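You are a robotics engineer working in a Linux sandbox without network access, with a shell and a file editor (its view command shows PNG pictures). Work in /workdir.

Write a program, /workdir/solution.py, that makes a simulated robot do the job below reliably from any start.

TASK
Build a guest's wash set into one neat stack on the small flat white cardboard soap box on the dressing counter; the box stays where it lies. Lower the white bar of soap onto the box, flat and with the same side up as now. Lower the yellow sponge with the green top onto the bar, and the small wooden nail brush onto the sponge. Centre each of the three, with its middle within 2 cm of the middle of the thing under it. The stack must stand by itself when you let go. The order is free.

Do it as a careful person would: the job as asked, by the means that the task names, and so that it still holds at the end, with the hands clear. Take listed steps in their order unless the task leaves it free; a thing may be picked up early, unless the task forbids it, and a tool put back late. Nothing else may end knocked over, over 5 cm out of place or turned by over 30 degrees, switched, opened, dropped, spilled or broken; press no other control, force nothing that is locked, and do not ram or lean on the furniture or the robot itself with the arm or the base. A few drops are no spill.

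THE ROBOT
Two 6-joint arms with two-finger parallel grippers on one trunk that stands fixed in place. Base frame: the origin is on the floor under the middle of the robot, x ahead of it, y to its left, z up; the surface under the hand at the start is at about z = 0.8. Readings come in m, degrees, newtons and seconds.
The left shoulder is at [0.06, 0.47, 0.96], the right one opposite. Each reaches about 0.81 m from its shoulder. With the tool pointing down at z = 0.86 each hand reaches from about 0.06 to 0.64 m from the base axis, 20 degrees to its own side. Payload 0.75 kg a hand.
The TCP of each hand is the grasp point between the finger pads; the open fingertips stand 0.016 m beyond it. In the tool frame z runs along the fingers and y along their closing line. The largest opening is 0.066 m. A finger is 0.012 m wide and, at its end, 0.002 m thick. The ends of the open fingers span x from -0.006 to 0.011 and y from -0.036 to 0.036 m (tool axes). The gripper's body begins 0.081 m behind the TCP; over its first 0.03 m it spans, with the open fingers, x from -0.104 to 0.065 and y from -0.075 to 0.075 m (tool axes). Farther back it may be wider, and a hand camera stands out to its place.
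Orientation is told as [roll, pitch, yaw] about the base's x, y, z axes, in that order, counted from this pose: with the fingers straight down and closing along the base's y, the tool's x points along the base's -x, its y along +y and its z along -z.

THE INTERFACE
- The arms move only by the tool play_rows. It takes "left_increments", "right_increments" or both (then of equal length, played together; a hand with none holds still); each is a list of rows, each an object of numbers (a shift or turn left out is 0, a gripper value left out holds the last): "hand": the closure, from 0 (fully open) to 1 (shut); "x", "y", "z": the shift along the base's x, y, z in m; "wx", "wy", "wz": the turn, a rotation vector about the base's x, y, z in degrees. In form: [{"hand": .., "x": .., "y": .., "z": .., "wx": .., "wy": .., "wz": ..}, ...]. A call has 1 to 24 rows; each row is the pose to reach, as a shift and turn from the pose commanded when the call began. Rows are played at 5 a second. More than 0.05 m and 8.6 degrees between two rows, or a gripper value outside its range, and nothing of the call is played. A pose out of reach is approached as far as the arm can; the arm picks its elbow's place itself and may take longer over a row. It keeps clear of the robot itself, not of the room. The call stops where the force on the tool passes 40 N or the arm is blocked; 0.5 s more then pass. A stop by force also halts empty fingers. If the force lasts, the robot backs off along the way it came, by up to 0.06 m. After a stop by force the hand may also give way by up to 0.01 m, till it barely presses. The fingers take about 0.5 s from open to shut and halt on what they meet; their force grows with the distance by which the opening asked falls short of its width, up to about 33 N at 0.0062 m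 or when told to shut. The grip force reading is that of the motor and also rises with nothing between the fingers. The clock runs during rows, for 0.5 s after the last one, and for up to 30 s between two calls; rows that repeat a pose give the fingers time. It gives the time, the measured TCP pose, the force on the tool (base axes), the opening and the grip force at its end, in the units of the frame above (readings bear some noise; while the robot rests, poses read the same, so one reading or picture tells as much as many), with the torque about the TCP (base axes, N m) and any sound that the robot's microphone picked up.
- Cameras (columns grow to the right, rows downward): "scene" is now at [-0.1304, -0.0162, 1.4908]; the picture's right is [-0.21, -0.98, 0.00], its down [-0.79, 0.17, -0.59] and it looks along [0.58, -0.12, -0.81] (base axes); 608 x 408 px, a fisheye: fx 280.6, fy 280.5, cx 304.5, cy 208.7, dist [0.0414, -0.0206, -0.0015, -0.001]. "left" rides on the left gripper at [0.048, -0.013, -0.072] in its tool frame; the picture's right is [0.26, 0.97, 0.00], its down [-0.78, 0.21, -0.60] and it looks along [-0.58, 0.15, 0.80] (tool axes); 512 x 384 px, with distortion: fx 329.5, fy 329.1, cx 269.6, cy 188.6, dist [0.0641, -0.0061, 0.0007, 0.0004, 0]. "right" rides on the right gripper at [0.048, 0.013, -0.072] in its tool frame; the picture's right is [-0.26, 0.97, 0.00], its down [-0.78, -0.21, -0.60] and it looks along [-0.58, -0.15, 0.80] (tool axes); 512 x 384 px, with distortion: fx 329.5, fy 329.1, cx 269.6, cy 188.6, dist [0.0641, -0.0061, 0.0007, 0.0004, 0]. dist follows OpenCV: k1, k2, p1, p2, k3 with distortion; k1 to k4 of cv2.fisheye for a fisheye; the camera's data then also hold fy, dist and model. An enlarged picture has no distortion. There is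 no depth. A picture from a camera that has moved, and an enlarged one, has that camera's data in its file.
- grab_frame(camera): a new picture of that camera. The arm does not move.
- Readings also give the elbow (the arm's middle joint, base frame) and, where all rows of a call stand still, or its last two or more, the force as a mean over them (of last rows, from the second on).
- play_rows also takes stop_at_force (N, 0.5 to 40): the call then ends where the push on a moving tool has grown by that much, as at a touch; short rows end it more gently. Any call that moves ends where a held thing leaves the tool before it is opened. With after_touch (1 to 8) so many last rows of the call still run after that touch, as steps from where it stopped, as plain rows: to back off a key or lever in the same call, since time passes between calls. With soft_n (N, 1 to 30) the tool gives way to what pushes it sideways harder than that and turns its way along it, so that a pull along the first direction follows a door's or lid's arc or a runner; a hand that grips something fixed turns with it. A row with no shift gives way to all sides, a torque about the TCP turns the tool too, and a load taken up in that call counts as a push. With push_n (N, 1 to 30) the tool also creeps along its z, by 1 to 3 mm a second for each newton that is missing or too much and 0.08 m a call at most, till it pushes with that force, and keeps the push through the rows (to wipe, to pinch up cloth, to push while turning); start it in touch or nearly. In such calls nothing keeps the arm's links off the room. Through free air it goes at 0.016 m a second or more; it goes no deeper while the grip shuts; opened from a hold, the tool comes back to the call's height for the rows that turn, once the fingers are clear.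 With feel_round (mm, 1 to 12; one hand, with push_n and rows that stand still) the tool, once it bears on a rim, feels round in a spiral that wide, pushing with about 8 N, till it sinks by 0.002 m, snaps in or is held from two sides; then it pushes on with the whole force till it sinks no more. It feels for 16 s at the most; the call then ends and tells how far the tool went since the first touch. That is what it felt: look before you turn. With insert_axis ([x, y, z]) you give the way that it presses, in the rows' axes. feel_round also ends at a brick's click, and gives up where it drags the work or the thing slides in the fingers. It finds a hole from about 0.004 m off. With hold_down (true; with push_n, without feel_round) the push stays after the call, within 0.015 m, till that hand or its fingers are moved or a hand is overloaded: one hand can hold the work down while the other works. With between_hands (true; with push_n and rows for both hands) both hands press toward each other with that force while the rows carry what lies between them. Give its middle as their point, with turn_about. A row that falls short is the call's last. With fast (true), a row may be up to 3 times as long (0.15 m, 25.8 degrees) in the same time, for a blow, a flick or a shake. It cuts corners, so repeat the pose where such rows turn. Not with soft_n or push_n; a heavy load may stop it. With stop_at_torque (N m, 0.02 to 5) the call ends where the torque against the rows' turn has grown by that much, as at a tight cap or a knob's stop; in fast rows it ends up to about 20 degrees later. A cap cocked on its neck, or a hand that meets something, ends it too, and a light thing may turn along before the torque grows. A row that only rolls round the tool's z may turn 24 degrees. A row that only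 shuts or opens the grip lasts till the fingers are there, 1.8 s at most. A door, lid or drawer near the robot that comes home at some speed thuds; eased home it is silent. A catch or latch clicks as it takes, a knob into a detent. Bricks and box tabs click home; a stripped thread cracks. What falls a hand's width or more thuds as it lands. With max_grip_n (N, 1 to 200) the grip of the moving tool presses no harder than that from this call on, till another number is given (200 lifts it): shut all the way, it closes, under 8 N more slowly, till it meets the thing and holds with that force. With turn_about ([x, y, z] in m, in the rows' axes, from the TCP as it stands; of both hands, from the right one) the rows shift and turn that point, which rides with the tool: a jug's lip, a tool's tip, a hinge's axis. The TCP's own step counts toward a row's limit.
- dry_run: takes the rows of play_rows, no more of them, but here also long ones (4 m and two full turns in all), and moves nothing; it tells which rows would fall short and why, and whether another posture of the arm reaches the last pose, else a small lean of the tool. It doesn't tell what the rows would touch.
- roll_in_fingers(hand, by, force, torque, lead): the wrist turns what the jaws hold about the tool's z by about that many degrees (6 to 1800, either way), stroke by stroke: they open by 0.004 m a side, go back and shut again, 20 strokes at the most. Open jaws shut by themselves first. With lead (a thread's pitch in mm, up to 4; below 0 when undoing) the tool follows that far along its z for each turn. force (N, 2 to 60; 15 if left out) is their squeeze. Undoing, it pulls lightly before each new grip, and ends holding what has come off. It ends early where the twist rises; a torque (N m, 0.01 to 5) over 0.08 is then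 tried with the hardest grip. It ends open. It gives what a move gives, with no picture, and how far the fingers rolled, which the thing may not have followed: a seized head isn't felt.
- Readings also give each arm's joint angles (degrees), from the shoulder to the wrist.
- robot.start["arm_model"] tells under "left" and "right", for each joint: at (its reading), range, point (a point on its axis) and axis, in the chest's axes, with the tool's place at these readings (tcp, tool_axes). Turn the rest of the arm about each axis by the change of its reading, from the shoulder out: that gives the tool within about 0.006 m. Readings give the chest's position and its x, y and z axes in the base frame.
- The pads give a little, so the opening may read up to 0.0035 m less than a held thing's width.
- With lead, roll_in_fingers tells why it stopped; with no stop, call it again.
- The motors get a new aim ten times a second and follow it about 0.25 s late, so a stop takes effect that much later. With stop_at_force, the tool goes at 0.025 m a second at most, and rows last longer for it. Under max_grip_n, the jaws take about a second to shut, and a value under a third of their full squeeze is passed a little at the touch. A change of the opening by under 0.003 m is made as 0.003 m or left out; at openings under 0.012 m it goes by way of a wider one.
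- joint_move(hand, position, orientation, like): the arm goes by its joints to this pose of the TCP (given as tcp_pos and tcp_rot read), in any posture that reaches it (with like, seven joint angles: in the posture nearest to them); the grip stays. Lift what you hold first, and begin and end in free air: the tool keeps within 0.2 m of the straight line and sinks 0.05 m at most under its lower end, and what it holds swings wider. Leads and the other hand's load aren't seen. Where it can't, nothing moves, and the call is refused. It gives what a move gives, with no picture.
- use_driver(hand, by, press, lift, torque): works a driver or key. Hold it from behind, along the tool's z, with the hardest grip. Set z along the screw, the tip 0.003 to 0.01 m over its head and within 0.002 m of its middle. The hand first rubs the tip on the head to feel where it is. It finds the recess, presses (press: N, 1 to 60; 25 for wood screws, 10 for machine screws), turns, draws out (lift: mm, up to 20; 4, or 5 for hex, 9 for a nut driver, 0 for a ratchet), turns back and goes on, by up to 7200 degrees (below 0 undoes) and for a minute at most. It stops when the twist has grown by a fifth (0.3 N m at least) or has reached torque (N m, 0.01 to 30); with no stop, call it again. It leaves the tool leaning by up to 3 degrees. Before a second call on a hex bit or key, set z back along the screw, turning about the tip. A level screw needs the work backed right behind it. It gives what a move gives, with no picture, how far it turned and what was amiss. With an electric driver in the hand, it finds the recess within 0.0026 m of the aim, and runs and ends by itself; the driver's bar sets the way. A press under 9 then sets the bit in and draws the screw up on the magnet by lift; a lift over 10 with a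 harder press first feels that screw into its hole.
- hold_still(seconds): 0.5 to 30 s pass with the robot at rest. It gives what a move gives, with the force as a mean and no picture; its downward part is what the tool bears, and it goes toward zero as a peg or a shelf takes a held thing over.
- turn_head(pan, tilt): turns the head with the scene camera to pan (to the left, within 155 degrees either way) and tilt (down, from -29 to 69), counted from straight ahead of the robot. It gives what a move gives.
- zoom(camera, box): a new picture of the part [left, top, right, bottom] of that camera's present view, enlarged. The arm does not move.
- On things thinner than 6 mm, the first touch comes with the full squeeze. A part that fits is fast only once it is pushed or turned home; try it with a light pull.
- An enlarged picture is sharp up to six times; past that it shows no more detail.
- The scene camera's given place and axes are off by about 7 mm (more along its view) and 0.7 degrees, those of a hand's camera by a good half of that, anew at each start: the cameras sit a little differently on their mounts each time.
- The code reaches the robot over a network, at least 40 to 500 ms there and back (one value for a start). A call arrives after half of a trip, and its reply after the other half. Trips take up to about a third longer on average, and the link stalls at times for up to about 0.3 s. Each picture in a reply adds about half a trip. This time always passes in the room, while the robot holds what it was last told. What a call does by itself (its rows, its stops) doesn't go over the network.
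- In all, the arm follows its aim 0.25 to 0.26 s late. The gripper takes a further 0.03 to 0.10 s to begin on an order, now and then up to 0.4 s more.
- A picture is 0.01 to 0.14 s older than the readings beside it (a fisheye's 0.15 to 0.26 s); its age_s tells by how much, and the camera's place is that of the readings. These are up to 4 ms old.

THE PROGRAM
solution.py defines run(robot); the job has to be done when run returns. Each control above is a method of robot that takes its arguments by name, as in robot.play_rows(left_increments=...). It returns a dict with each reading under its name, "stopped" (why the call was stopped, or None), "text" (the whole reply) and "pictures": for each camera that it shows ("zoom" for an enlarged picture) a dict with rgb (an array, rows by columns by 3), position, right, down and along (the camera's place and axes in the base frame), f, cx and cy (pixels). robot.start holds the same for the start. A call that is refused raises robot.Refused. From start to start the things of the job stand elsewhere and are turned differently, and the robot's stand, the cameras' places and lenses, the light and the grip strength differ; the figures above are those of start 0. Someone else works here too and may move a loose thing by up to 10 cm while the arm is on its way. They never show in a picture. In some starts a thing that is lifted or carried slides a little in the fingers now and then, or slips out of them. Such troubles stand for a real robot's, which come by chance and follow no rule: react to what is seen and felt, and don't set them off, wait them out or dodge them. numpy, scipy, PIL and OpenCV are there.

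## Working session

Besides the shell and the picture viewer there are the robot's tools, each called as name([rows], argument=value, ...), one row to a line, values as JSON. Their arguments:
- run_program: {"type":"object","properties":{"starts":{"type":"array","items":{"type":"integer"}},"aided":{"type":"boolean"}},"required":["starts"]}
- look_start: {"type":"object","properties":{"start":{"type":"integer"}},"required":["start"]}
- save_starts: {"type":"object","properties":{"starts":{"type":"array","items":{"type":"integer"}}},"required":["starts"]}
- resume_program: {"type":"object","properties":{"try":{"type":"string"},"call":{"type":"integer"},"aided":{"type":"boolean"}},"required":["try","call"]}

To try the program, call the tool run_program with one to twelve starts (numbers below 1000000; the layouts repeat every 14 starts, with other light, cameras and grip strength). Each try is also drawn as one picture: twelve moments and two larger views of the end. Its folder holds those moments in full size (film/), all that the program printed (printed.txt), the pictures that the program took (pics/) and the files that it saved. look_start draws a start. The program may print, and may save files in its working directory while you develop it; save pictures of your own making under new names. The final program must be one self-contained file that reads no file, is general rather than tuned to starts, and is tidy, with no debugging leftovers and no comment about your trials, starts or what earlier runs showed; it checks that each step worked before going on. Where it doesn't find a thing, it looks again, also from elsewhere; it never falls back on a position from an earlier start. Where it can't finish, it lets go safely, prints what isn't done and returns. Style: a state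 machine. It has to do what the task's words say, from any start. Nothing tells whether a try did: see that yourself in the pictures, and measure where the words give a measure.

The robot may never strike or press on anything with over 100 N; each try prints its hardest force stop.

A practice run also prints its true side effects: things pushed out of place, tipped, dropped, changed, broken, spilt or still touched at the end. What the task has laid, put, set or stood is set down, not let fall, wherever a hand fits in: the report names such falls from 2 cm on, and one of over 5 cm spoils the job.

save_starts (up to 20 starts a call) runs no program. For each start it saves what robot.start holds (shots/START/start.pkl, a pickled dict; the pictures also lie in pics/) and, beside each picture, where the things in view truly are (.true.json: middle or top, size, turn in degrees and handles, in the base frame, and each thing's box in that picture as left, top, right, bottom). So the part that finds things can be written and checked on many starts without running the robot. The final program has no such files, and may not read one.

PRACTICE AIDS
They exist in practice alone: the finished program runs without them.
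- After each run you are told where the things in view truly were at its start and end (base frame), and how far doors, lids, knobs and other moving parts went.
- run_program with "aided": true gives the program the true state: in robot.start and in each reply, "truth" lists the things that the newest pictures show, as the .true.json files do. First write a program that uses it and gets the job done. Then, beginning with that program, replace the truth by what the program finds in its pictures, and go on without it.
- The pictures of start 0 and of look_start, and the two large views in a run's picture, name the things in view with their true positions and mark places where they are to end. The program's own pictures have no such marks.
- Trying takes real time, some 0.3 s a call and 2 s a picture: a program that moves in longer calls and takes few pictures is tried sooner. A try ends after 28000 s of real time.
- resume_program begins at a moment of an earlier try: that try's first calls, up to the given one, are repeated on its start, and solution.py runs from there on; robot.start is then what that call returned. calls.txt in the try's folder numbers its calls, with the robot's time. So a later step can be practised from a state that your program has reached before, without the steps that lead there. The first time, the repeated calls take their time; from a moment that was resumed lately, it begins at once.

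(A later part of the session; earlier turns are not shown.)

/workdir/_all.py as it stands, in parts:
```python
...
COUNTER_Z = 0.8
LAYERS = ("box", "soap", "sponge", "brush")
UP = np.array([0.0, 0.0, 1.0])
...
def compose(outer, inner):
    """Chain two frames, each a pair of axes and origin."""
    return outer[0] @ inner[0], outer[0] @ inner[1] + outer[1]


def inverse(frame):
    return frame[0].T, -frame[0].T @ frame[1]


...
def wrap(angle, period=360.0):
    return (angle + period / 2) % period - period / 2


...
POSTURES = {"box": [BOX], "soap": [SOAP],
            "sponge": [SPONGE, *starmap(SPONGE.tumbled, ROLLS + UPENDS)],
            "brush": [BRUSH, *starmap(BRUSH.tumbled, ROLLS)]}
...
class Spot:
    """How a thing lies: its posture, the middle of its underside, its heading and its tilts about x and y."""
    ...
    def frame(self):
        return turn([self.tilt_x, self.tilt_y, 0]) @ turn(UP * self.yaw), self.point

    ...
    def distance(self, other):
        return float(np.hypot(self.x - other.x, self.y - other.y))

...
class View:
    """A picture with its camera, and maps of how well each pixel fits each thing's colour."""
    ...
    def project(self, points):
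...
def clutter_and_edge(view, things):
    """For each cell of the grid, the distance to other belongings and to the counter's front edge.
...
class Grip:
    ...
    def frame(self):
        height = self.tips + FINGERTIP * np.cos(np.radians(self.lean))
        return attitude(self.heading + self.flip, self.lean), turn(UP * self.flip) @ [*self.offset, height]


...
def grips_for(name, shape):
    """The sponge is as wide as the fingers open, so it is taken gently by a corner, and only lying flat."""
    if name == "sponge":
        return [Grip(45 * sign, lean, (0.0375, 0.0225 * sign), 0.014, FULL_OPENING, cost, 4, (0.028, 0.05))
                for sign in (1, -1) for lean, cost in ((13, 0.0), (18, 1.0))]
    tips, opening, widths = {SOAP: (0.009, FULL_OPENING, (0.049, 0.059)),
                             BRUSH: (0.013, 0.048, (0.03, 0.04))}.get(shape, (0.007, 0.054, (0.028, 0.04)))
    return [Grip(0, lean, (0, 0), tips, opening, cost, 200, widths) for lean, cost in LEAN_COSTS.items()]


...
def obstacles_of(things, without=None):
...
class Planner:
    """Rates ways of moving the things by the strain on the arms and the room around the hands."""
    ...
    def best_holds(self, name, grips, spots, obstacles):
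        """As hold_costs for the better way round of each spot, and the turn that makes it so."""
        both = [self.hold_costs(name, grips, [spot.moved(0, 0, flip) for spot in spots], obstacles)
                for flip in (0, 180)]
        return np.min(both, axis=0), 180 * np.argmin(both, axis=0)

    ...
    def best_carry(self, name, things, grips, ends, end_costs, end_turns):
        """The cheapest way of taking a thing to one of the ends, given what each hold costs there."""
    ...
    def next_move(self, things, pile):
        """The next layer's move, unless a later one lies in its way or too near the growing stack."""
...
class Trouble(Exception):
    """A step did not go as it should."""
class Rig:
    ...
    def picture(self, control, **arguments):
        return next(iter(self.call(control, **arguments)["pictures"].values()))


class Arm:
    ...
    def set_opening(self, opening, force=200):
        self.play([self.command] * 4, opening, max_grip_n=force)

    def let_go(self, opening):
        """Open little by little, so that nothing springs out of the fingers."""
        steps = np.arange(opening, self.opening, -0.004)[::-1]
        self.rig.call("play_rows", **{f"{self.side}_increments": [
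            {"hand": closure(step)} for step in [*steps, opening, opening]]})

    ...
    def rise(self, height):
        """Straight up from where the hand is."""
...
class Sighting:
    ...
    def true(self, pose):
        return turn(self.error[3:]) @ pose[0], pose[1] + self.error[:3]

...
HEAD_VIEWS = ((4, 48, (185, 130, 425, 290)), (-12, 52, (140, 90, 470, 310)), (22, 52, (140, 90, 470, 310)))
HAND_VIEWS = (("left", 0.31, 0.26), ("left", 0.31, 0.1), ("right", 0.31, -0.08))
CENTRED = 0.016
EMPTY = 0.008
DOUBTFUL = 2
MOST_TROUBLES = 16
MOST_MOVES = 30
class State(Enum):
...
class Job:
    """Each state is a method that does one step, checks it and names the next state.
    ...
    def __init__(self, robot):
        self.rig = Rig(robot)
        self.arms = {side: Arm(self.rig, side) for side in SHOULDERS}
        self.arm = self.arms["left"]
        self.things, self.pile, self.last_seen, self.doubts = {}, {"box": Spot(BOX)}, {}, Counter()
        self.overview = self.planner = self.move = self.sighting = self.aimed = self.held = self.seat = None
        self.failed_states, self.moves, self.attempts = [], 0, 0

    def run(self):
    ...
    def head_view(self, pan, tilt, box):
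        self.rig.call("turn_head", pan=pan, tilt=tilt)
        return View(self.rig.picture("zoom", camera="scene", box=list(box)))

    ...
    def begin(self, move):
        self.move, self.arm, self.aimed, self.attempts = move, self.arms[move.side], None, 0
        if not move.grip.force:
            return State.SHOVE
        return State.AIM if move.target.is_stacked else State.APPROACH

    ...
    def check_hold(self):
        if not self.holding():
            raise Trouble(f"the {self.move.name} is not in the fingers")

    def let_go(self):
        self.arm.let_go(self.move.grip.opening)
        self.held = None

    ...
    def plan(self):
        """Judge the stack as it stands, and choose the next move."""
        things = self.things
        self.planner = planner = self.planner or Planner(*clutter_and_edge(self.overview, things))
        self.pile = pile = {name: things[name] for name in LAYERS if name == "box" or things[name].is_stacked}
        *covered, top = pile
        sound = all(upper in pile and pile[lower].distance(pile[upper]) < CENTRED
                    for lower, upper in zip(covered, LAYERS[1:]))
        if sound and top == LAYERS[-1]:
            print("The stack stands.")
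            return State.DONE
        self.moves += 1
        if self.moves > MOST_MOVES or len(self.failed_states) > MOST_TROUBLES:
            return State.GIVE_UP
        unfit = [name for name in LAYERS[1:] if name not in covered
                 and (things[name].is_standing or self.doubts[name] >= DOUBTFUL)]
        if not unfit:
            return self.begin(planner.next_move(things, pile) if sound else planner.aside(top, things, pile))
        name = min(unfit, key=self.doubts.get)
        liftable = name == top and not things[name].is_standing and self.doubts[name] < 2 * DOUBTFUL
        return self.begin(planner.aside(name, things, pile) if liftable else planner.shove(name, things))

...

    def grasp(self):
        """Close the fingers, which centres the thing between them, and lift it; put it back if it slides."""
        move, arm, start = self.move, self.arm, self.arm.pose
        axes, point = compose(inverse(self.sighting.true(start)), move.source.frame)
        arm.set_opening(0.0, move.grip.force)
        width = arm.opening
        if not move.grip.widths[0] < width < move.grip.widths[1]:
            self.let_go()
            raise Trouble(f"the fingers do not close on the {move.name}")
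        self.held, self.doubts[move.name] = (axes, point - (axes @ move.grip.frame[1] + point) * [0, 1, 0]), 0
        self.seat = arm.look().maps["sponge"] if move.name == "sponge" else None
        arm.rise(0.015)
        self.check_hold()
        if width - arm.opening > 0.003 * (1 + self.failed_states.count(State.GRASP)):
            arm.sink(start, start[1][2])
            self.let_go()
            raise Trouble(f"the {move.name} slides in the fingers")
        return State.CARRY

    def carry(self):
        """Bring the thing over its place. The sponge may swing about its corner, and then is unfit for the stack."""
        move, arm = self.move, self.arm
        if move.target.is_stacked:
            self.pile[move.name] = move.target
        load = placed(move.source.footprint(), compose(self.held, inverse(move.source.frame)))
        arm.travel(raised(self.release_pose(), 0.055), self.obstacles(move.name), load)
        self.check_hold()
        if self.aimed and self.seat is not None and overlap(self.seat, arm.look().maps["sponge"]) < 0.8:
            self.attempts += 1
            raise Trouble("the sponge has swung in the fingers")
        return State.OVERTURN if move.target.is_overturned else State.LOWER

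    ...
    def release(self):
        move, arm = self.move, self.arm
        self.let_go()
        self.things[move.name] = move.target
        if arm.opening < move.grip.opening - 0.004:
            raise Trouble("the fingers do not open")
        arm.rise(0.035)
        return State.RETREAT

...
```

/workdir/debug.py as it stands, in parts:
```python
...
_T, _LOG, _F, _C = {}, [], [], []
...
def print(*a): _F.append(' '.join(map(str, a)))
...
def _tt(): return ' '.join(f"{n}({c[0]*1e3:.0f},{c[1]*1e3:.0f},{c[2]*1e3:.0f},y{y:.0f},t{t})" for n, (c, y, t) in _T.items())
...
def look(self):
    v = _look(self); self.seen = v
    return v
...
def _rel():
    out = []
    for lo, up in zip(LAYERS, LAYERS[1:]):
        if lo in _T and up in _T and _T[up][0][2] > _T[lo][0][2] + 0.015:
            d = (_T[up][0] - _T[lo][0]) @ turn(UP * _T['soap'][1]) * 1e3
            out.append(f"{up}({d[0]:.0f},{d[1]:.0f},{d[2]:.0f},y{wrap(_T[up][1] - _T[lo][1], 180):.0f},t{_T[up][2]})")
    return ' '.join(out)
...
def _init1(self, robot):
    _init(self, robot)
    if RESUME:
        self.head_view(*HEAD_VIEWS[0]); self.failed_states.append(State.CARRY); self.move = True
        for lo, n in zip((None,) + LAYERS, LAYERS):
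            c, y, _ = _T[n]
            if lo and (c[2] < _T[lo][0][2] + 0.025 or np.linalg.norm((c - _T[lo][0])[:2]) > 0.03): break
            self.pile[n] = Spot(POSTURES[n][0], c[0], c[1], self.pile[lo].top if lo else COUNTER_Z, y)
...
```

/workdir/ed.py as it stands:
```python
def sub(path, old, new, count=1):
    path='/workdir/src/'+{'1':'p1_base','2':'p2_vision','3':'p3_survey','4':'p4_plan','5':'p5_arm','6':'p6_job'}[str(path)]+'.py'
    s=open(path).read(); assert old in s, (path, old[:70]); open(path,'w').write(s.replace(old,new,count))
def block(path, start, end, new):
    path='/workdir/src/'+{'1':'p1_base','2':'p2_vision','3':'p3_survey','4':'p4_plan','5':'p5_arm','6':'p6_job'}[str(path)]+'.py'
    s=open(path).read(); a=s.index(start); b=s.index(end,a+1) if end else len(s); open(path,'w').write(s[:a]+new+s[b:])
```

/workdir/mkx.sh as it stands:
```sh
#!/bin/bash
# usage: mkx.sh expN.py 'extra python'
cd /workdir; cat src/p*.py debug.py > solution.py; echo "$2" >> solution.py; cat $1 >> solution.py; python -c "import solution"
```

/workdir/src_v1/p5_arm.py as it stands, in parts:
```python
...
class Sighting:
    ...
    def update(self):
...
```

```bash
cd /workdir && python - <<'E'
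from ed import *
sub(4,'so it is taken gently by a corner','so it is pinched by a corner')
sub(4,'cost, 4, (0.028, 0.05))','cost, 22, (0.004, 0.03))')
sub(6,'''CENTRED = 0.016
EMPTY = 0.008
''','''CENTRED = 0.018
WELL_CENTRED = 0.011
EMPTY = 0.003
''')
sub(6,'''        self.failed_states, self.moves, self.attempts = [], 0, 0
''','''        self.set_down, self.failed_states, self.moves, self.attempts = set(), [], 0, 0
''')
sub(6,'''        """Judge the stack as it stands, and choose the next move."""
''','''        """Judge the stack as it stands, and choose the next move.

        A layer that fell there does not count. The top one is easy to mend, so at first it has to lie better.
        """
''')
sub(6,'''        sound = all(upper in pile and pile[lower].distance(pile[upper]) < CENTRED
                    for lower, upper in zip(covered, LAYERS[1:]))
''','''        limits = dict.fromkeys(covered, CENTRED) | {top: min(WELL_CENTRED + 0.001 * self.moves, CENTRED)}
        sound = all(upper in pile.keys() & self.set_down and pile[lower].distance(pile[upper]) < limits[upper]
                    for lower, upper in zip(covered, LAYERS[1:]))
''')
block(6,'    def grasp(self):','    def carry(self):','''    def grasp(self):
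        """Close the fingers, which centres the thing between them, and lift it."""
        move, arm = self.move, self.arm
        axes, point = compose(inverse(self.sighting.true(arm.pose)), move.source.frame)
        arm.set_opening(0.0, move.grip.force)
        if not move.grip.widths[0] < arm.opening < move.grip.widths[1]:
            self.let_go()
            raise Trouble(f"the fingers do not close on the {move.name}")
        self.held, self.doubts[move.name] = (axes, point - (axes @ move.grip.frame[1] + point) * [0, 1, 0]), 0
        self.set_down.discard(move.name)
        self.seat = arm.look().maps["sponge"] if move.name == "sponge" else None
        arm.rise(0.015)
        self.check_hold()
        return State.CARRY

''')
sub(6,'maps["sponge"]) < 0.8:','maps["sponge"]) < 0.75:')
sub(6,'''        self.things[move.name] = move.target
        if arm.opening <''','''        self.things[move.name] = move.target
        self.set_down.add(move.name)
        if arm.opening <''')
E
sed -i 's/self.head_view(\*HEAD_VIEWS\[0\]); self.failed_states.append(State.CARRY); self.move = True/self.head_view(*HEAD_VIEWS[0]); self.failed_states.append(State.CARRY); self.move = True; self.set_down = set(LAYERS)/' debug.py
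cat > exp14.py <<'E'

_N14 = {'soap': 6, 'sponge': 4, 'brush': 3}
_cnt = Counter(); _r14 = []
MOST_TROUBLES = 12; MOST_MOVES = 30
def _true_things():
    out = {}
    for lo, n in zip((None,) + LAYERS, LAYERS):
        c, y, _ = _T[n]
        out[n] = Spot(POSTURES[n][0], c[0], c[1], out[lo].top if lo and c[2] > 0.835 else COUNTER_Z, y)
    return out
def _enc(v):
    pic = dict(v.picture); pic['rgb'] = cv2.imencode('.png', pic['rgb'])[1]; return pic
def _survey14(self):
    self.overview = self.head_view(*HEAD_VIEWS[0]); self.things = _true_things(); self.last_seen.update(self.things)
    u, v = (self.overview.project(self.things['box'].point + UP * 0.06) - 304) * 120 / 304 + [305, 210]
    close = View(self.rig.picture('zoom', camera='scene', box=[int(u) - 50, int(v) - 50, int(u) + 50, int(v) + 50]))
    _LOG.append(('closeup', _enc(self.overview), _enc(close), dict(_T))); print('   stack', _rel(), '|', _tt())
    return State.PLAN
Job.survey = _survey14
def _plan14(self):
    things = self.things
    if not _r14: _r14.append(np.random.default_rng(int(abs(self.rig.robot.start['left_tcp_pos'][0]) * 1e4 + abs(self.rig.robot.start['right_tcp_pos'][1]) * 1e7)))
    rng = _r14[0]
    self.planner = planner = self.planner or Planner(*clutter_and_edge(self.overview, things))
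    self.pile = pile = {n: things[n] for n in LAYERS if n == 'box' or things[n].is_stacked}
    top = list(pile)[-1]; self.moves += 1
    if self.moves > MOST_MOVES or len(self.failed_states) > MOST_TROUBLES: return State.DONE
    if top != 'box' and _cnt[top] < _N14[top]:
        _cnt[top] += 1; last = _cnt[top] == _N14[top]
        under = list(pile.values())[-2]; shape = things[top].shape
        a = rng.uniform(0, 2 * np.pi); r = rng.uniform(0.0, 0.016) if last and top != 'brush' else rng.uniform(0.008, 0.028)
        d = np.array([r * np.cos(a), np.clip(r * np.sin(a), *(np.array([-1, 1]) * {'soap': 0.023, 'sponge': 0.008 if last else 0.014, 'brush': 0.013}[top])), 0])
        d = under.frame[0] @ d
        target = Spot(shape, under.x + d[0], under.y + d[1], under.top, under.yaw + wrap(things[top].yaw - under.yaw, 180) * 0.6 + rng.uniform(-15, 15))
        grips = grips_for(top, shape)
        put, turns = planner.best_holds(top, grips, [target], obstacles_of(things, top))
        self.begin(planner.best_carry(top, things, grips, [target], put, turns)); return State.APPROACH
    if top == 'brush': return State.DONE
    return self.begin(planner.next_move(things, pile))
Job.plan = _plan14
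E
./mkx.sh exp14.py ''
```

```text
(no output)
```

run_program(starts=[56,57,59,61,63,66,74], aided=true)

```text
start 56: the program ran to its end; ended at 997 s after 820 calls; force stops 0; side effects: none; picture: runs/030_start56/film.png
truly, at the start (base frame, m): bar of soap middle [0.478, 0.004, 0.815], turned 0.0 degrees; soap box middle [0.483, 0.173, 0.817], turned -104.0 degrees; sponge middle [0.364, 0.212, 0.816]; nail brush middle [0.344, 0.008, 0.817], turned 0.0 degrees; silver bangle middle [0.585, -0.135, 0.806], turned -90.0 degrees; powder brush middle [0.65, 0.39, 0.873], turned -90.0 degrees; gold ring middle [0.62, -0.02, 0.807], turned -90.0 degrees; trinket dish middle [0.62, -0.02, 0.809], turned -90.0 degrees; wide counter drawer middle [0.491, -0.19, 0.685], slid to 0.0 (shut 0.0, open 0.41); comb middle [0.64, -0.265, 0.802], turned -52.0 degrees; top middle drawer middle [0.492, 0.28, 0.667], slid to 0.0 (shut 0.0, open 0.41); plum hair dryer middle [0.687, 0.227, 0.833], turned -90.0 degrees
truly, at the end (base frame, m): bar of soap middle [0.487, 0.167, 0.849], turned -102.0 degrees; soap box middle [0.483, 0.173, 0.817], turned -104.0 degrees; sponge middle [0.536, 0.16, 0.838]; nail brush middle [0.344, 0.008, 0.817], turned 0.0 degrees; lid middle [0.625, -0.425, 0.848], turned -80.0 degrees; powder brush middle [0.65, 0.39, 0.873], turned -90.0 degrees; body butter jar middle [0.625, -0.425, 0.825], turned -80.0 degrees; pink hair roller middle [0.62, -0.55, 0.834], turned -90.0 degrees; pink hair roller middle [0.605, -0.615, 0.834], turned -90.0 degrees; toothbrush head middle [0.714, -0.395, 0.992], turned -90.0 degrees; top middle drawer middle [0.492, 0.28, 0.667], slid to 0.0 (shut 0.0, open 0.41); comb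 middle [0.64, -0.265, 0.802], turned -52.0 degrees; electric toothbrush middle [0.715, -0.395, 0.884], turned -90.0 degrees
truly, parts that move: wide counter drawer slides from 0 (shut) to 410 (open) mm: 0 at the start, 0 to 0 on the way, 0 at the end; top middle drawer slides from 0 (shut) to 410 (open) mm: 0 at the start, 0 to 0 on the way, 0 at the end; toothbrush button slides from 0 (shut) to 2 (open) mm: -0 at the start, -0 to -0 on the way, -0 at the end; dryer switch slides from 0 (shut) to 14 (open) mm: -0 at the start, -0 to -0 on the way, -0 at the end; second middle drawer slides from 0 (shut) to 410 (open) mm: 0 at the start, 0 to 0 on the way, 0 at the end; jewelry cleaner lid turns from 0 (shut) to 104 (open) degrees: -0 at the start, -0 to -0 on the way, -0 at the end
APPROACH: the sponge is not where it was; APPROACH: the sponge is not where it was; APPROACH: the sponge is not where it was; AIM: the sponge is not where it was; AIM: the sponge is not where it was; AIM: the sponge is not where it was; AIM: the sponge is not where it was; AIM: the sponge is not where it was; AIM: the sponge is not where it was; AIM: the sponge is not where it was; AIM: the sponge is not where it was; AIM: the sponge is not where it was; AIM: the sponge is not where it was soap(5,5,32,y2,t0)

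start 57: the program ran to its end; ended at 1539 s after 1261 calls; force stops 0; side effects: none; picture: runs/030_start57/film.png
truly, at the start (base frame, m): bar of soap middle [0.402, -0.04, 0.815], turned 0.0 degrees; soap box middle [0.489, 0.145, 0.817], turned 80.0 degrees; sponge middle [0.32, 0.25, 0.816]; nail brush middle [0.435, -0.107, 0.817], turned 0.0 degrees; silver bangle middle [0.585, -0.135, 0.806], turned -90.0 degrees; dryer switch middle [0.652, 0.171, 0.847], slid to -0.0 (shut 0.0, open 0.014); powder brush middle [0.65, 0.39, 0.873], turned -90.0 degrees; gold ring middle [0.62, -0.02, 0.807], turned -90.0 degrees; trinket dish middle [0.62, -0.02, 0.809], turned -90.0 degrees; wide counter drawer middle [0.491, -0.19, 0.685], slid to 0.0 (shut 0.0, open 0.41); top middle drawer middle [0.492, 0.28, 0.667], slid to 0.0 (shut 0.0, open 0.41)
truly, at the end (base frame, m): bar of soap middle [0.496, 0.132, 0.849], turned -65.0 degrees; soap box middle [0.489, 0.144, 0.817], turned 80.0 degrees; sponge middle [0.574, 0.178, 0.842]; nail brush middle [0.609, 0.278, 0.817], turned -142.0 degrees; lid middle [0.625, -0.425, 0.848], turned -80.0 degrees; powder brush middle [0.65, 0.39, 0.873], turned -90.0 degrees; body butter jar middle [0.625, -0.425, 0.825], turned -80.0 degrees; pink hair roller middle [0.62, -0.55, 0.834], turned -90.0 degrees; pink hair roller middle [0.605, -0.615, 0.834], turned -90.0 degrees; toothbrush head middle [0.714, -0.395, 0.992], turned -90.0 degrees; top middle drawer middle [0.492, 0.28, 0.667], slid to 0.0 (shut 0.0, open 0.41); comb middle [0.64, -0.265, 0.802], turned -52.0 degrees; electric toothbrush middle [0.715, -0.395, 0.884], turned -90.0 degrees
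truly, parts that move: dryer switch slides from 0 (shut) to 14 (open) mm: -0 at the start, -0 to -0 on the way, -0 at the end; wide counter drawer slides from 0 (shut) to 410 (open) mm: 0 at the start, 0 to 0 on the way, 0 at the end; top middle drawer slides from 0 (shut) to 410 (open) mm: 0 at the start, 0 to 0 on the way, 0 at the end; toothbrush button slides from 0 (shut) to 2 (open) mm: -0 at the start, -0 to -0 on the way, -0 at the end; jewelry cleaner lid turns from 0 (shut) to 104 (open) degrees: -0 at the start, -0 to -0 on the way, -0 at the end
LOWER: nothing bears the brush; LOWER: nothing bears the brush; LOWER: nothing bears the brush; AIM: the sponge is not where it was; AIM: the sponge is not where it was; AIM: the sponge is not where it was; AIM: the sponge is not where it was; AIM: the sponge is not where it was; AIM: the sponge is not where it was; AIM: the sponge is not where it was; AIM: the sponge is not where it was; AIM: the sponge is not where it was; AIM: the sponge is not where it was soap(14,1,32,y35,t0)

start 59: the program ran to its end; ended at 1755 s after 1396 calls; force stops 0; side effects: nail brush was dropped, not set down; picture: runs/030_start59/film.png
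truly, at the start (base frame, m): bar of soap middle [0.497, -0.085, 0.815], turned 0.0 degrees; soap box middle [0.433, 0.138, 0.817], turned -76.0 degrees; sponge middle [0.404, 0.03, 0.816]; nail brush middle [0.363, -0.12, 0.817], turned 0.0 degrees; silver bangle middle [0.585, -0.185, 0.806], turned -90.0 degrees; gold ring middle [0.62, -0.07, 0.807], turned -90.0 degrees; trinket dish middle [0.62, -0.07, 0.809], turned -90.0 degrees; wide counter drawer middle [0.491, -0.24, 0.685], slid to 0.0 (shut 0.0, open 0.41); dryer switch middle [0.652, 0.121, 0.847], slid to -0.0 (shut 0.0, open 0.014); comb middle [0.64, -0.315, 0.802], turned -52.0 degrees; powder brush middle [0.65, 0.34, 0.873], turned -90.0 degrees; top middle drawer middle [0.492, 0.23, 0.667], slid to 0.0 (shut 0.0, open 0.41)
truly, at the end (base frame, m): bar of soap middle [0.444, 0.131, 0.849], turned -54.0 degrees; soap box middle [0.433, 0.138, 0.817], turned -76.0 degrees; sponge middle [0.556, 0.211, 0.816]; nail brush middle [0.471, 0.269, 0.817], turned 23.0 degrees; lid middle [0.625, -0.475, 0.848], turned -80.0 degrees; body butter jar middle [0.625, -0.475, 0.825], turned -80.0 degrees; powder brush middle [0.65, 0.34, 0.873], turned -90.0 degrees; toothbrush head middle [0.714, -0.445, 0.992], turned -90.0 degrees; pink hair roller middle [0.62, -0.6, 0.834], turned -90.0 degrees; comb middle [0.64, -0.315, 0.802], turned -52.0 degrees; silver bangle middle [0.585, -0.185, 0.806], turned -90.0 degrees; pink hair roller middle [0.605, -0.665, 0.834], turned -90.0 degrees; wide counter drawer middle [0.491, -0.24, 0.685], slid to 0.0 (shut 0.0, open 0.41); electric toothbrush middle [0.715, -0.445, 0.884], turned -90.0 degrees
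truly, parts that move: wide counter drawer slides from 0 (shut) to 410 (open) mm: 0 at the start, 0 to 0 on the way, 0 at the end; dryer switch slides from 0 (shut) to 14 (open) mm: -0 at the start, -0 to -0 on the way, -0 at the end; top middle drawer slides from 0 (shut) to 410 (open) mm: 0 at the start, 0 to 0 on the way, 0 at the end; jewelry cleaner lid turns from 0 (shut) to 104 (open) degrees: -0 at the start, -0 to -0 on the way, -0 at the end
LOWER: a move was stopped: stopped in row 4 (l; CARRY: the left hand fell short; CARRY: a move was stopped: stopped in row 4 (l; APPROACH: the sponge is not where it was; APPROACH: the sponge is not where it was; APPROACH: the sponge is not where it was; APPROACH: the sponge is not where it was; APPROACH: the sponge is not where it was; APPROACH: the sponge is not where it was; APPROACH: the sponge is not where it was; APPROACH: the sponge is not where it was; APPROACH: the sponge is not where it was; APPROACH: the sponge is not where it was soap(12,5,32,y22,t0)

start 61: the program ran to its end; ended at 1492 s after 1032 calls; force stops 0; side effects: none; picture: runs/030_start61/film.png
truly, at the start (base frame, m): bar of soap middle [0.437, -0.055, 0.815], turned 0.0 degrees; soap box middle [0.497, 0.147, 0.817], turned 102.0 degrees; sponge middle [0.361, 0.099, 0.816]; nail brush middle [0.368, 0.029, 0.817], turned 0.0 degrees; silver bangle middle [0.585, -0.135, 0.806], turned -90.0 degrees; dryer switch middle [0.652, 0.171, 0.847], slid to -0.0 (shut 0.0, open 0.014); gold ring middle [0.62, -0.02, 0.807], turned -90.0 degrees; trinket dish middle [0.62, -0.02, 0.809], turned -90.0 degrees
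truly, at the end (base frame, m): bar of soap middle [0.509, 0.139, 0.849], turned 102.0 degrees; soap box middle [0.497, 0.147, 0.817], turned 102.0 degrees; sponge middle [0.389, 0.113, 0.816]; nail brush middle [0.368, 0.029, 0.817], turned 0.0 degrees; lid middle [0.625, -0.425, 0.848], turned -80.0 degrees; powder brush middle [0.65, 0.39, 0.873], turned -90.0 degrees; body butter jar middle [0.625, -0.425, 0.825], turned -80.0 degrees; pink hair roller middle [0.62, -0.55, 0.834], turned -90.0 degrees; pink hair roller middle [0.605, -0.615, 0.834], turned -90.0 degrees; toothbrush head middle [0.714, -0.395, 0.992], turned -90.0 degrees; top middle drawer middle [0.492, 0.28, 0.667], slid to 0.0 (shut 0.0, open 0.41); comb middle [0.64, -0.265, 0.802], turned -52.0 degrees; electric toothbrush middle [0.715, -0.395, 0.884], turned -90.0 degrees
truly, parts that move: dryer switch slides from 0 (shut) to 14 (open) mm: -0 at the start, -0 to -0 on the way, -0 at the end; top middle drawer slides from 0 (shut) to 410 (open) mm: 0 at the start, 0 to 0 on the way, 0 at the end; toothbrush button slides from 0 (shut) to 2 (open) mm: -0 at the start, -0 to -0 on the way, -0 at the end; wide counter drawer slides from 0 (shut) to 410 (open) mm: 0 at the start, 0 to 0 on the way, 0 at the end; jewelry cleaner lid turns from 0 (shut) to 104 (open) degrees: -0 at the start, -0 to -0 on the way, -0 at the end
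APPROACH: the soap is not where it was; APPROACH: the sponge is not where it was; APPROACH: the sponge is not where it was; APPROACH: the sponge is not where it was; APPROACH: the sponge is not where it was; APPROACH: the sponge is not where it was; APPROACH: the sponge is not where it was; APPROACH: the sponge is not where it was; APPROACH: the sponge is not where it was; APPROACH: the sponge is not where it was; APPROACH: the sponge is not where it was; APPROACH: the sponge is not where it was; APPROACH: the sponge is not where it was soap(-10,-10,32,y0,t0)

start 63: the program ran to its end; ended at 2623 s after 2104 calls; force stops 0; side effects: none; picture: runs/030_start63/film.png
truly, at the start (base frame, m): bar of soap middle [0.498, 0.005, 0.815], turned 0.0 degrees; soap box middle [0.416, 0.115, 0.817], turned 166.0 degrees; sponge middle [0.429, 0.208, 0.816]; nail brush middle [0.321, 0.028, 0.817], turned 0.0 degrees; powder brush middle [0.65, 0.39, 0.873], turned -90.0 degrees; dryer switch middle [0.652, 0.171, 0.847], slid to -0.0 (shut 0.0, open 0.014); silver bangle middle [0.585, -0.135, 0.806], turned -90.0 degrees; top middle drawer middle [0.492, 0.28, 0.667], slid to 0.0 (shut 0.0, open 0.41); gold ring middle [0.62, -0.02, 0.807], turned -90.0 degrees; trinket dish middle [0.62, -0.02, 0.809], turned -90.0 degrees; wide counter drawer middle [0.491, -0.19, 0.685], slid to 0.0 (shut 0.0, open 0.41)
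truly, at the end (base frame, m): bar of soap middle [0.456, 0.173, 0.815], turned -20.0 degrees; soap box middle [0.417, 0.115, 0.817], turned 166.0 degrees; sponge middle [0.418, 0.114, 0.85]; nail brush middle [0.414, 0.027, 0.817], turned -5.0 degrees; powder brush middle [0.65, 0.39, 0.873], turned -90.0 degrees; lid middle [0.625, -0.425, 0.848], turned -80.0 degrees; body butter jar middle [0.625, -0.425, 0.825], turned -80.0 degrees; pink hair roller middle [0.62, -0.55, 0.834], turned -90.0 degrees; pink hair roller middle [0.605, -0.615, 0.834], turned -90.0 degrees; toothbrush head middle [0.714, -0.395, 0.992], turned -90.0 degrees; top middle drawer middle [0.492, 0.28, 0.667], slid to 0.0 (shut 0.0, open 0.41); comb middle [0.64, -0.265, 0.802], turned -52.0 degrees; electric toothbrush middle [0.715, -0.395, 0.884], turned -90.0 degrees
truly, parts that move: dryer switch slides from 0 (shut) to 14 (open) mm: -0 at the start, -0 to -0 on the way, -0 at the end; top middle drawer slides from 0 (shut) to 410 (open) mm: 0 at the start, 0 to 0 on the way, 0 at the end; wide counter drawer slides from 0 (shut) to 410 (open) mm: 0 at the start, 0 to 0 on the way, 0 at the end; toothbrush button slides from 0 (shut) to 2 (open) mm: -0 at the start, -0 to -0 on the way, -0 at the end; jewelry cleaner lid turns from 0 (shut) to 104 (open) degrees: -0 at the start, -0 to -0 on the way, -0 at the end; second middle drawer slides from 0 (shut) to 410 (open) mm: 0 at the start, 0 to 0 on the way, 0 at the end
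RELEASE: the left hand fell short sponge(-16,-68,35,y-3,t+0)

start 66: the program ran to its end; ended at 1464 s after 1059 calls; force stops 0; side effects: none; picture: runs/030_start66/film.png
truly, at the start (base frame, m): bar of soap middle [0.493, -0.039, 0.815], turned 0.0 degrees; soap box middle [0.359, 0.114, 0.817], turned 176.0 degrees; sponge middle [0.391, 0.261, 0.816]; nail brush middle [0.343, -0.051, 0.817], turned 0.0 degrees; silver bangle middle [0.585, -0.135, 0.806], turned -90.0 degrees; gold ring middle [0.62, -0.02, 0.807], turned -90.0 degrees; trinket dish middle [0.62, -0.02, 0.809], turned -90.0 degrees; wide counter drawer middle [0.491, -0.19, 0.685], slid to 0.0 (shut 0.0, open 0.41); dryer switch middle [0.652, 0.171, 0.847], slid to -0.0 (shut 0.0, open 0.014); comb middle [0.64, -0.265, 0.802], turned -52.0 degrees; cleaner start key middle [0.757, -0.17, 0.902], slid to -0.0 (shut 0.0, open 0.002)
truly, at the end (base frame, m): bar of soap middle [0.354, 0.127, 0.849], turned -11.0 degrees; soap box middle [0.359, 0.115, 0.817], turned 177.0 degrees; sponge middle [0.446, -0.008, 0.816]; nail brush middle [0.343, -0.051, 0.817], turned 0.0 degrees; lid middle [0.625, -0.425, 0.848], turned -80.0 degrees; powder brush middle [0.65, 0.39, 0.873], turned -90.0 degrees; body butter jar middle [0.625, -0.425, 0.825], turned -80.0 degrees; pink hair roller middle [0.62, -0.55, 0.834], turned -90.0 degrees; pink hair roller middle [0.605, -0.615, 0.834], turned -90.0 degrees; toothbrush head middle [0.714, -0.395, 0.992], turned -90.0 degrees; comb middle [0.64, -0.265, 0.802], turned -52.0 degrees; top middle drawer middle [0.492, 0.28, 0.667], slid to 0.0 (shut 0.0, open 0.41); electric toothbrush middle [0.715, -0.395, 0.884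], turned -90.0 degrees
truly, parts that move: wide counter drawer slides from 0 (shut) to 410 (open) mm: 0 at the start, 0 to 0 on the way, 0 at the end; dryer switch slides from 0 (shut) to 14 (open) mm: -0 at the start, -0 to -0 on the way, -0 at the end; cleaner start key slides from 0 (shut) to 2 (open) mm: -0 at the start, -0 to -0 on the way, -0 at the end; top middle drawer slides from 0 (shut) to 410 (open) mm: 0 at the start, 0 to 0 on the way, 0 at the end; toothbrush button slides from 0 (shut) to 2 (open) mm: -0 at the start, -0 to -0 on the way, -0 at the end; jewelry cleaner lid turns from 0 (shut) to 104 (open) degrees: -0 at the start, -0 to -0 on the way, -0 at the end
APPROACH: the soap has moved; APPROACH: the sponge is not where it was; APPROACH: the sponge is not where it was; APPROACH: the sponge is not where it was; APPROACH: the sponge is not where it was; APPROACH: the sponge is not where it was; APPROACH: the sponge is not where it was; APPROACH: the sponge is not where it was; APPROACH: the sponge is not where it was; APPROACH: the sponge is not where it was; APPROACH: the sponge is not where it was; APPROACH: the sponge is not where it was; SHOVE: the sponge is not where it was soap(-7,11,32,y-8,t0)

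start 74: the program ran to its end; ended at 1579 s after 1216 calls; force stops 0; side effects: none; picture: runs/030_start74/film.png
truly, at the start (base frame, m): bar of soap middle [0.518, 0.018, 0.815], turned 0.0 degrees; soap box middle [0.507, 0.116, 0.817], turned 149.0 degrees; sponge middle [0.467, 0.239, 0.816]; nail brush middle [0.416, -0.106, 0.817], turned 0.0 degrees; silver bangle middle [0.635, -0.135, 0.806], turned -90.0 degrees; gold ring middle [0.67, -0.02, 0.807], turned -90.0 degrees; trinket dish middle [0.67, -0.02, 0.809], turned -90.0 degrees; wide counter drawer middle [0.541, -0.19, 0.685], slid to 0.0 (shut 0.0, open 0.41); dryer switch middle [0.702, 0.171, 0.847], slid to -0.0 (shut 0.0, open 0.014); powder brush middle [0.7, 0.39, 0.873], turned -90.0 degrees; comb middle [0.69, -0.265, 0.802], turned -52.0 degrees; top middle drawer middle [0.542, 0.28, 0.667], slid to 0.0 (shut 0.0, open 0.41)
truly, at the end (base frame, m): bar of soap middle [0.502, 0.121, 0.849], turned 151.0 degrees; soap box middle [0.507, 0.116, 0.817], turned 149.0 degrees; sponge middle [0.564, 0.219, 0.816]; nail brush middle [0.416, -0.106, 0.817], turned 0.0 degrees; lid middle [0.675, -0.425, 0.848], turned -80.0 degrees; powder brush middle [0.7, 0.39, 0.873], turned -90.0 degrees; body butter jar middle [0.675, -0.425, 0.825], turned -80.0 degrees; pink hair roller middle [0.67, -0.55, 0.834], turned -90.0 degrees; pink hair roller middle [0.655, -0.615, 0.834], turned -90.0 degrees
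truly, parts that move: wide counter drawer slides from 0 (shut) to 410 (open) mm: 0 at the start, 0 to 0 on the way, 0 at the end; dryer switch slides from 0 (shut) to 14 (open) mm: -0 at the start, -0 to -0 on the way, -0 at the end; top middle drawer slides from 0 (shut) to 410 (open) mm: 0 at the start, 0 to 0 on the way, 0 at the end; jewelry cleaner lid turns from 0 (shut) to 104 (open) degrees: -0 at the start, -0 to -0 on the way, -0 at the end; second middle drawer slides from 0 (shut) to 410 (open) mm: 0 at the start, 0 to 0 on the way, 0 at the end; top right drawer slides from 0 (shut) to 410 (open) mm: 0 at the start, 0 to 0 on the way, 0 at the end
APPROACH: the soap is not where it was; CARRY: a move was stopped: stopped in row 4 (l; The soap lies upside down.; The soap lies upside down.; GRASP: a move was stopped: stopped in row 3 (l; LOWER: the left hand fell short; LOWER: the left hand fell short; CARRY: the left hand fell short; APPROACH: the sponge is not where it was; APPROACH: the sponge is not where it was; APPROACH: the sponge is not where it was; APPROACH: the sponge is not where it was; APPROACH: the sponge is not where it was; APPROACH: the sponge is not where it was; APPROACH: the sponge is not where it was soap(7,-2,32,y2,t0)
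```

```bash
cd /workdir; for s in 56 57 59 61 63 66 74; do echo == $s; grep -E '^   stack|^[A-Z]' runs/030_start$s/log.txt | sed 's/ | .*//' | uniq | cut -c1-110 | head -26; done
```

```text
== 56
   stack 
   stack soap(1,0,32,y0,t0)
   stack soap(-4,25,32,y13,t0)
   stack soap(-7,15,32,y1,t0)
   stack soap(-11,15,32,y-11,t0)
   stack soap(-22,13,32,y-19,t11)
   stack soap(3,10,32,y-8,t0)
   stack soap(5,5,32,y2,t0)
   stack soap(5,5,32,y2,t0) sponge(-4,-3,31,y-0,t+0)
   stack soap(5,5,32,y2,t0)
APPROACH: the sponge is not where it was
   stack soap(5,5,32,y2,t0)
APPROACH: the sponge is not where it was
   stack soap(5,5,32,y2,t0)
APPROACH: the sponge is not where it was
   stack soap(5,5,32,y2,t0)
AIM: the sponge is not where it was
   stack soap(5,5,32,y2,t0)
AIM: the sponge is not where it was
   stack soap(5,5,32,y2,t0)
AIM: the sponge is not where it was
   stack soap(5,5,32,y2,t0)
AIM: the sponge is not where it was
   stack soap(5,5,32,y2,t0)
AIM: the sponge is not where it was
   stack soap(5,5,32,y2,t0)
== 57
   stack 
   stack soap(-1,-1,32,y0,t0)
   stack soap(-7,14,32,y2,t0)
   stack soap(-27,-5,32,y5,t0)
   stack soap(-14,-5,32,y14,t0)
   stack soap(0,-22,32,y20,t0)
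   stack soap(-10,21,32,y9,t0)
   stack soap(-1,2,32,y1,t0)
   stack soap(-1,2,32,y1,t0) sponge(3,-1,31,y1,t+0)
   stack soap(-4,5,32,y14,t11) sponge(5,-12,29,y-21,t+7)
   stack soap(-4,9,32,y23,t11) sponge(5,-9,30,y-23,t+7)
   stack soap(6,7,32,y24,t0) sponge(-17,10,30,y-6,t+5)
   stack soap(13,1,32,y32,t0) sponge(1,-6,31,y-20,t+0)
   stack soap(13,1,32,y32,t0) sponge(1,-6,31,y-20,t+1) brush(-1,7,32,y0,t2)
   stack soap(13,1,32,y32,t0) sponge(1,-4,32,y-26,t+8) brush(-20,23,29,y12,t12)
LOWER: nothing bears the brush
   stack soap(14,1,32,y35,t0)
AIM: the sponge is not where it was
   stack soap(14,1,32,y35,t0)
AIM: the sponge is not where it was
   stack soap(14,1,32,y35,t0)
AIM: the sponge is not where it was
   stack soap(14,1,32,y35,t0)
AIM: the sponge is not where it was
   stack soap(14,1,32,y35,t0)
AIM: the sponge is not where it was
== 59
   stack 
   stack soap(-3,2,32,y1,t0)
   stack soap(11,14,32,y-10,t0)
   stack soap(0,24,32,y3,t0)
LOWER: a move was stopped: stopped in row 4 (left hand): the held thing left the tool; the commanded pose is n
   stack soap(-5,20,32,y-1,t0)
   stack soap(25,-6,32,y-15,t0)
   stack soap(-13,-18,32,y-9,t0)
   stack soap(6,3,32,y4,t0)
CARRY: the left hand fell short
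   stack soap(6,3,32,y4,t0)
   stack soap(6,3,32,y4,t0) sponge(-1,-5,31,y-7,t+0)
   stack soap(1,6,32,y18,t11) sponge(1,-16,28,y-26,t+8)
   stack soap(2,8,32,y18,t0) sponge(13,4,31,y-15,t+4)
   stack soap(11,5,32,y22,t0) sponge(-27,-10,31,y-13,t+1)
   stack soap(11,5,32,y22,t0) sponge(18,-1,31,y1,t+1)
   stack soap(11,5,32,y22,t0) sponge(17,-0,30,y2,t+2) brush(-5,3,33,y-2,t5)
CARRY: a move was stopped: stopped in row 4 (left hand): the held thing left the tool; the commanded pose is n
   stack soap(12,5,32,y22,t0)
APPROACH: the sponge is not where it was
   stack soap(12,5,32,y22,t0)
APPROACH: the sponge is not where it was
   stack soap(12,5,32,y22,t0)
APPROACH: the sponge is not where it was
   stack soap(12,5,32,y22,t0)
APPROACH: the sponge is not where it was
== 61
   stack 
APPROACH: the soap is not where it was
   stack 
   stack soap(-1,-1,32,y2,t0)
   stack soap(3,23,32,y-2,t0)
   stack soap(7,-9,32,y-7,t0)
   stack soap(8,8,32,y-12,t0)
   stack soap(-1,20,32,y-4,t0)
   stack soap(-24,3,32,y-15,t0)
   stack soap(-10,-10,32,y0,t0)
   stack soap(-10,-10,32,y0,t0) sponge(2,7,30,y0,t+5)
   stack soap(-10,-10,32,y0,t0)
APPROACH: the sponge is not where it was
   stack soap(-10,-10,32,y0,t0)
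APPROACH: the sponge is not where it was
   stack soap(-10,-10,32,y0,t0)
APPROACH: the sponge is not where it was
   stack soap(-10,-10,32,y0,t0)
APPROACH: the sponge is not where it was
   stack soap(-10,-10,32,y0,t0)
APPROACH: the sponge is not where it was
   stack soap(-10,-10,32,y0,t0)
APPROACH: the sponge is not where it was
   stack soap(-10,-10,32,y0,t0)
APPROACH: the sponge is not where it was
   stack soap(-10,-10,32,y0,t0)
== 63
   stack 
   stack soap(-0,1,32,y0,t0)
   stack soap(-0,25,32,y13,t0)
   stack soap(12,-23,32,y13,t0)
   stack soap(12,-17,32,y8,t0)
   stack soap(-3,-19,32,y-8,t0)
   stack soap(-10,-7,32,y-9,t0)
   stack soap(4,4,32,y2,t0)
   stack soap(4,5,32,y2,t0) sponge(-4,3,31,y3,t+3)
   stack soap(4,5,32,y2,t0) sponge(21,-3,31,y-10,t+0)
   stack soap(4,5,32,y2,t0) sponge(3,-5,31,y0,t+0)
   stack soap(4,6,32,y1,t0) sponge(13,16,28,y12,t+7)
RELEASE: the left hand fell short
   stack soap(6,33,32,y-24,t11) sponge(5,-16,28,y11,t+6)
   stack soap(6,34,32,y-24,t11) sponge(6,-18,28,y12,t+6) brush(-0,4,34,y0,t12)
   stack sponge(-3,-9,32,y3,t+3)
   stack sponge(-18,-69,35,y-0,t+0)
   stack sponge(-17,-69,35,y-2,t+0)
   stack sponge(-14,-66,35,y-17,t+0)
   stack sponge(-10,-68,35,y-13,t+0)
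   stack sponge(-14,-66,35,y-18,t+0)
   stack sponge(-18,-69,35,y-4,t+0)
   stack sponge(-19,-72,35,y-4,t+0)
   stack sponge(-16,-71,35,y-4,t+0)
   stack sponge(-15,-66,35,y-19,t+0)
   stack sponge(-12,-68,35,y-17,t+0)
== 66
   stack 
   stack soap(-1,3,32,y1,t0)
   stack soap(25,-10,32,y8,t11)
   stack soap(-8,15,32,y10,t11)
APPROACH: the soap has moved
   stack soap(-8,15,32,y10,t11)
   stack soap(-4,-15,32,y4,t11)
   stack soap(28,0,32,y-4,t11)
   stack soap(-5,10,32,y-5,t0)
   stack soap(-5,10,32,y-5,t0) sponge(-2,5,31,y-0,t+4)
   stack soap(-3,12,32,y-7,t0) sponge(-11,19,28,y7,t+5)
   stack soap(-7,11,32,y-8,t0)
APPROACH: the sponge is not where it was
   stack soap(-7,11,32,y-8,t0)
APPROACH: the sponge is not where it was
   stack soap(-7,11,32,y-8,t0)
APPROACH: the sponge is not where it was
   stack soap(-7,11,32,y-8,t0)
APPROACH: the sponge is not where it was
   stack soap(-7,11,32,y-8,t0)
APPROACH: the sponge is not where it was
   stack soap(-7,11,32,y-8,t0)
APPROACH: the sponge is not where it was
   stack soap(-7,11,32,y-8,t0)
APPROACH: the sponge is not where it was
   stack soap(-7,11,32,y-8,t0)
== 74
   stack 
APPROACH: the soap is not where it was
   stack 
   stack soap(1,3,32,y10,t0)
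CARRY: a move was stopped: stopped in row 4 (left hand): the held thing left the tool; the commanded pose is n
   stack 
The soap lies upside down.
   stack 
The soap lies upside down.
   stack 
   stack soap(-1,-1,32,y11,t0)
   stack soap(7,-4,32,y0,t0)
GRASP: a move was stopped: stopped in row 3 (left hand): the held thing left the tool; the commanded pose is n
   stack soap(6,-11,32,y-2,t0)
LOWER: the left hand fell short
   stack soap(7,-12,32,y-2,t0)
   stack soap(22,3,32,y-13,t0)
CARRY: the left hand fell short
   stack soap(9,-2,32,y4,t0)
   stack soap(9,-4,32,y3,t11) sponge(-11,3,31,y9,t+0)
   stack soap(7,-3,32,y2,t0) sponge(18,-10,31,y2,t+0)
   stack soap(7,-2,32,y2,t0)
APPROACH: the sponge is not where it was
   stack soap(7,-2,32,y2,t0)
APPROACH: the sponge is not where it was
   stack soap(7,-2,32,y2,t0)
```

```bash
cd /workdir && grep -v '^   #' runs/030_start74/log.txt | sed -n '28,100p' | cut -c1-150 | grep -v -E 'RETREAT|SURVEY|PLAN'
```

```text
 APPROACH #118 t 149.5
 GRASP #138 t 170.2
   hand grasp #145 [-1.9 -2.1  3.5] yaw -1 tilt 4 w 0.0528
 CARRY #145 t 179.9
CARRY: a move was stopped: stopped in row 4 (left hand): the held thing left the tool; the commanded pose is now the measured one
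 RECOVER #146 t 181.7
   stack  | soap(536,201,815,y-9,t180) box(507,116,817,y149,t0) sponge(464,250,816,y-161,t+0) brush(416,-106,817,y0,t0)
 MOVE soap left 0 20 c13 (536,201,800,y-9) (507,116,834,y-11)
 AIM #158 t 201.1
 APPROACH #176 t 224.4
The soap lies upside down.
 MOVE soap left 0 20 c16 (536,201,800,y-9) (415,5,800,y-90)
 APPROACH #187 t 239.0
 GRASP #208 t 260.7
   hand grasp #215 [-0.6 -1.8  0.3] yaw 0 tilt 179 w 0.0536
 CARRY #215 t 270.3
   hand carry #218 [-2.4 -5.2  7.1] yaw 1 tilt 171 w 0.0528
 LOWER #218 t 281.3
   reseat True [ 1.1  0.9 -4.6]
 RELEASE #237 t 301.8
   at [ 0.2 -0.2  2.7] [ 1.2 -0.6  2.7]
   hand down #237 [-1.6 -3.9  7.1] yaw 0 tilt 173 w 0.0528
   before 
   stack  | soap(407,8,815,y-90,t169) box(507,116,817,y149,t0) sponge(464,251,816,y-159,t+0) brush(416,-106,817,y0,t0)
 MOVE soap left 0 28 c9 (407,8,800,y-90) (507,116,834,y-21)
 AIM #251 t 321.9
 APPROACH #269 t 349.4
The soap lies upside down.
 MOVE soap-FLIP right 0 42 c1 (407,8,800,y-90) (415,-220,847,y90)
 APPROACH #282 t 372.0
 GRASP #308 t 396.3
   hand grasp #315 [-0.5 -1.3  0.3] yaw 0 tilt 169 w 0.0534
 CARRY #315 t 406.0
   hand carry #318 [17.5 32.6  1. ] yaw 17 tilt 69 w 0.053
 OVERTURN #318 t 415.9
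 RELEASE #324 t 423.7
   at [-0.2  0.5  0.4] [-2.9  0.5  3.5]
   hand down #324 [12.6 36.7  1.4] yaw 23 tilt 68 w 0.053
   before soap(330,-136,27,y-53,t68)
   stack  | soap(415,-266,815,y-55,t0) box(507,116,817,y149,t0) sponge(464,251,816,y-159,t+0) brush(416,-106,817,y0,t0)
 MOVE soap right 0 20 c12 (415,-266,800,y-55) (415,5,800,y90)
 APPROACH #338 t 441.4
 GRASP #358 t 463.1
   hand grasp #363 [ 0.4  1.3 -0.1] yaw 0 tilt 1 w 0.0526
 CARRY #363 t 470.2
   hand carry #365 [-2.7  6.4 14.2] yaw 1 tilt 1 w 0.0526
 LOWER #365 t 478.2
   reseat True [-0.3  1.3 -6. ]
 RELEASE #382 t 496.1
   at [0.4 0.4 6.8] [-0.2 -1.6 -0.2]
   hand down #382 [-2.3  5.7 13.8] yaw 1 tilt 1 w 0.0526
   before 
   stack  | soap(405,7,815,y89,t0) box(507,116,817,y149,t0) sponge(464,251,816,y-159,t+0) brush(416,-106,817,y0,t0)
 MOVE soap left 0 28 c9 (405,7,800,y89) (507,116,834,y159)
 AIM #396 t 515.8
 APPROACH #414 t 543.6
 GRASP #437 t 570.6
   hand grasp #444 [-0.3 -0.9 -0.1] yaw 0 tilt 0 w 0.0534
 CARRY #444 t 580.2
   hand carry #447 [ 1.7 -1.1 -5.8] yaw 1 tilt 3 w 0.0534
 LOWER #447 t 590.8
   reseat False [0. 0. 0.]
 RELEASE #466 t 611.9
   at [ 1.3 -0.2  2.6] [-0.5 -1.2 -1.2]
   hand down #466 [ 1.   0.  -6.4] yaw 1 tilt 1 w 0.0534
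   before soap(-1,-1,32,y11,t1)
   stack soap(-1,-1,32,y11,t0) | soap(508,117,849,y160,t0) box(507,116,817,y149,t0) sponge(464,251,816,y-159,t+0) brush(416,-106,817,y0,t0)
 MOVE soap left 0 35 c19 (508,117,834,y160) (504,124,834,y150)
```

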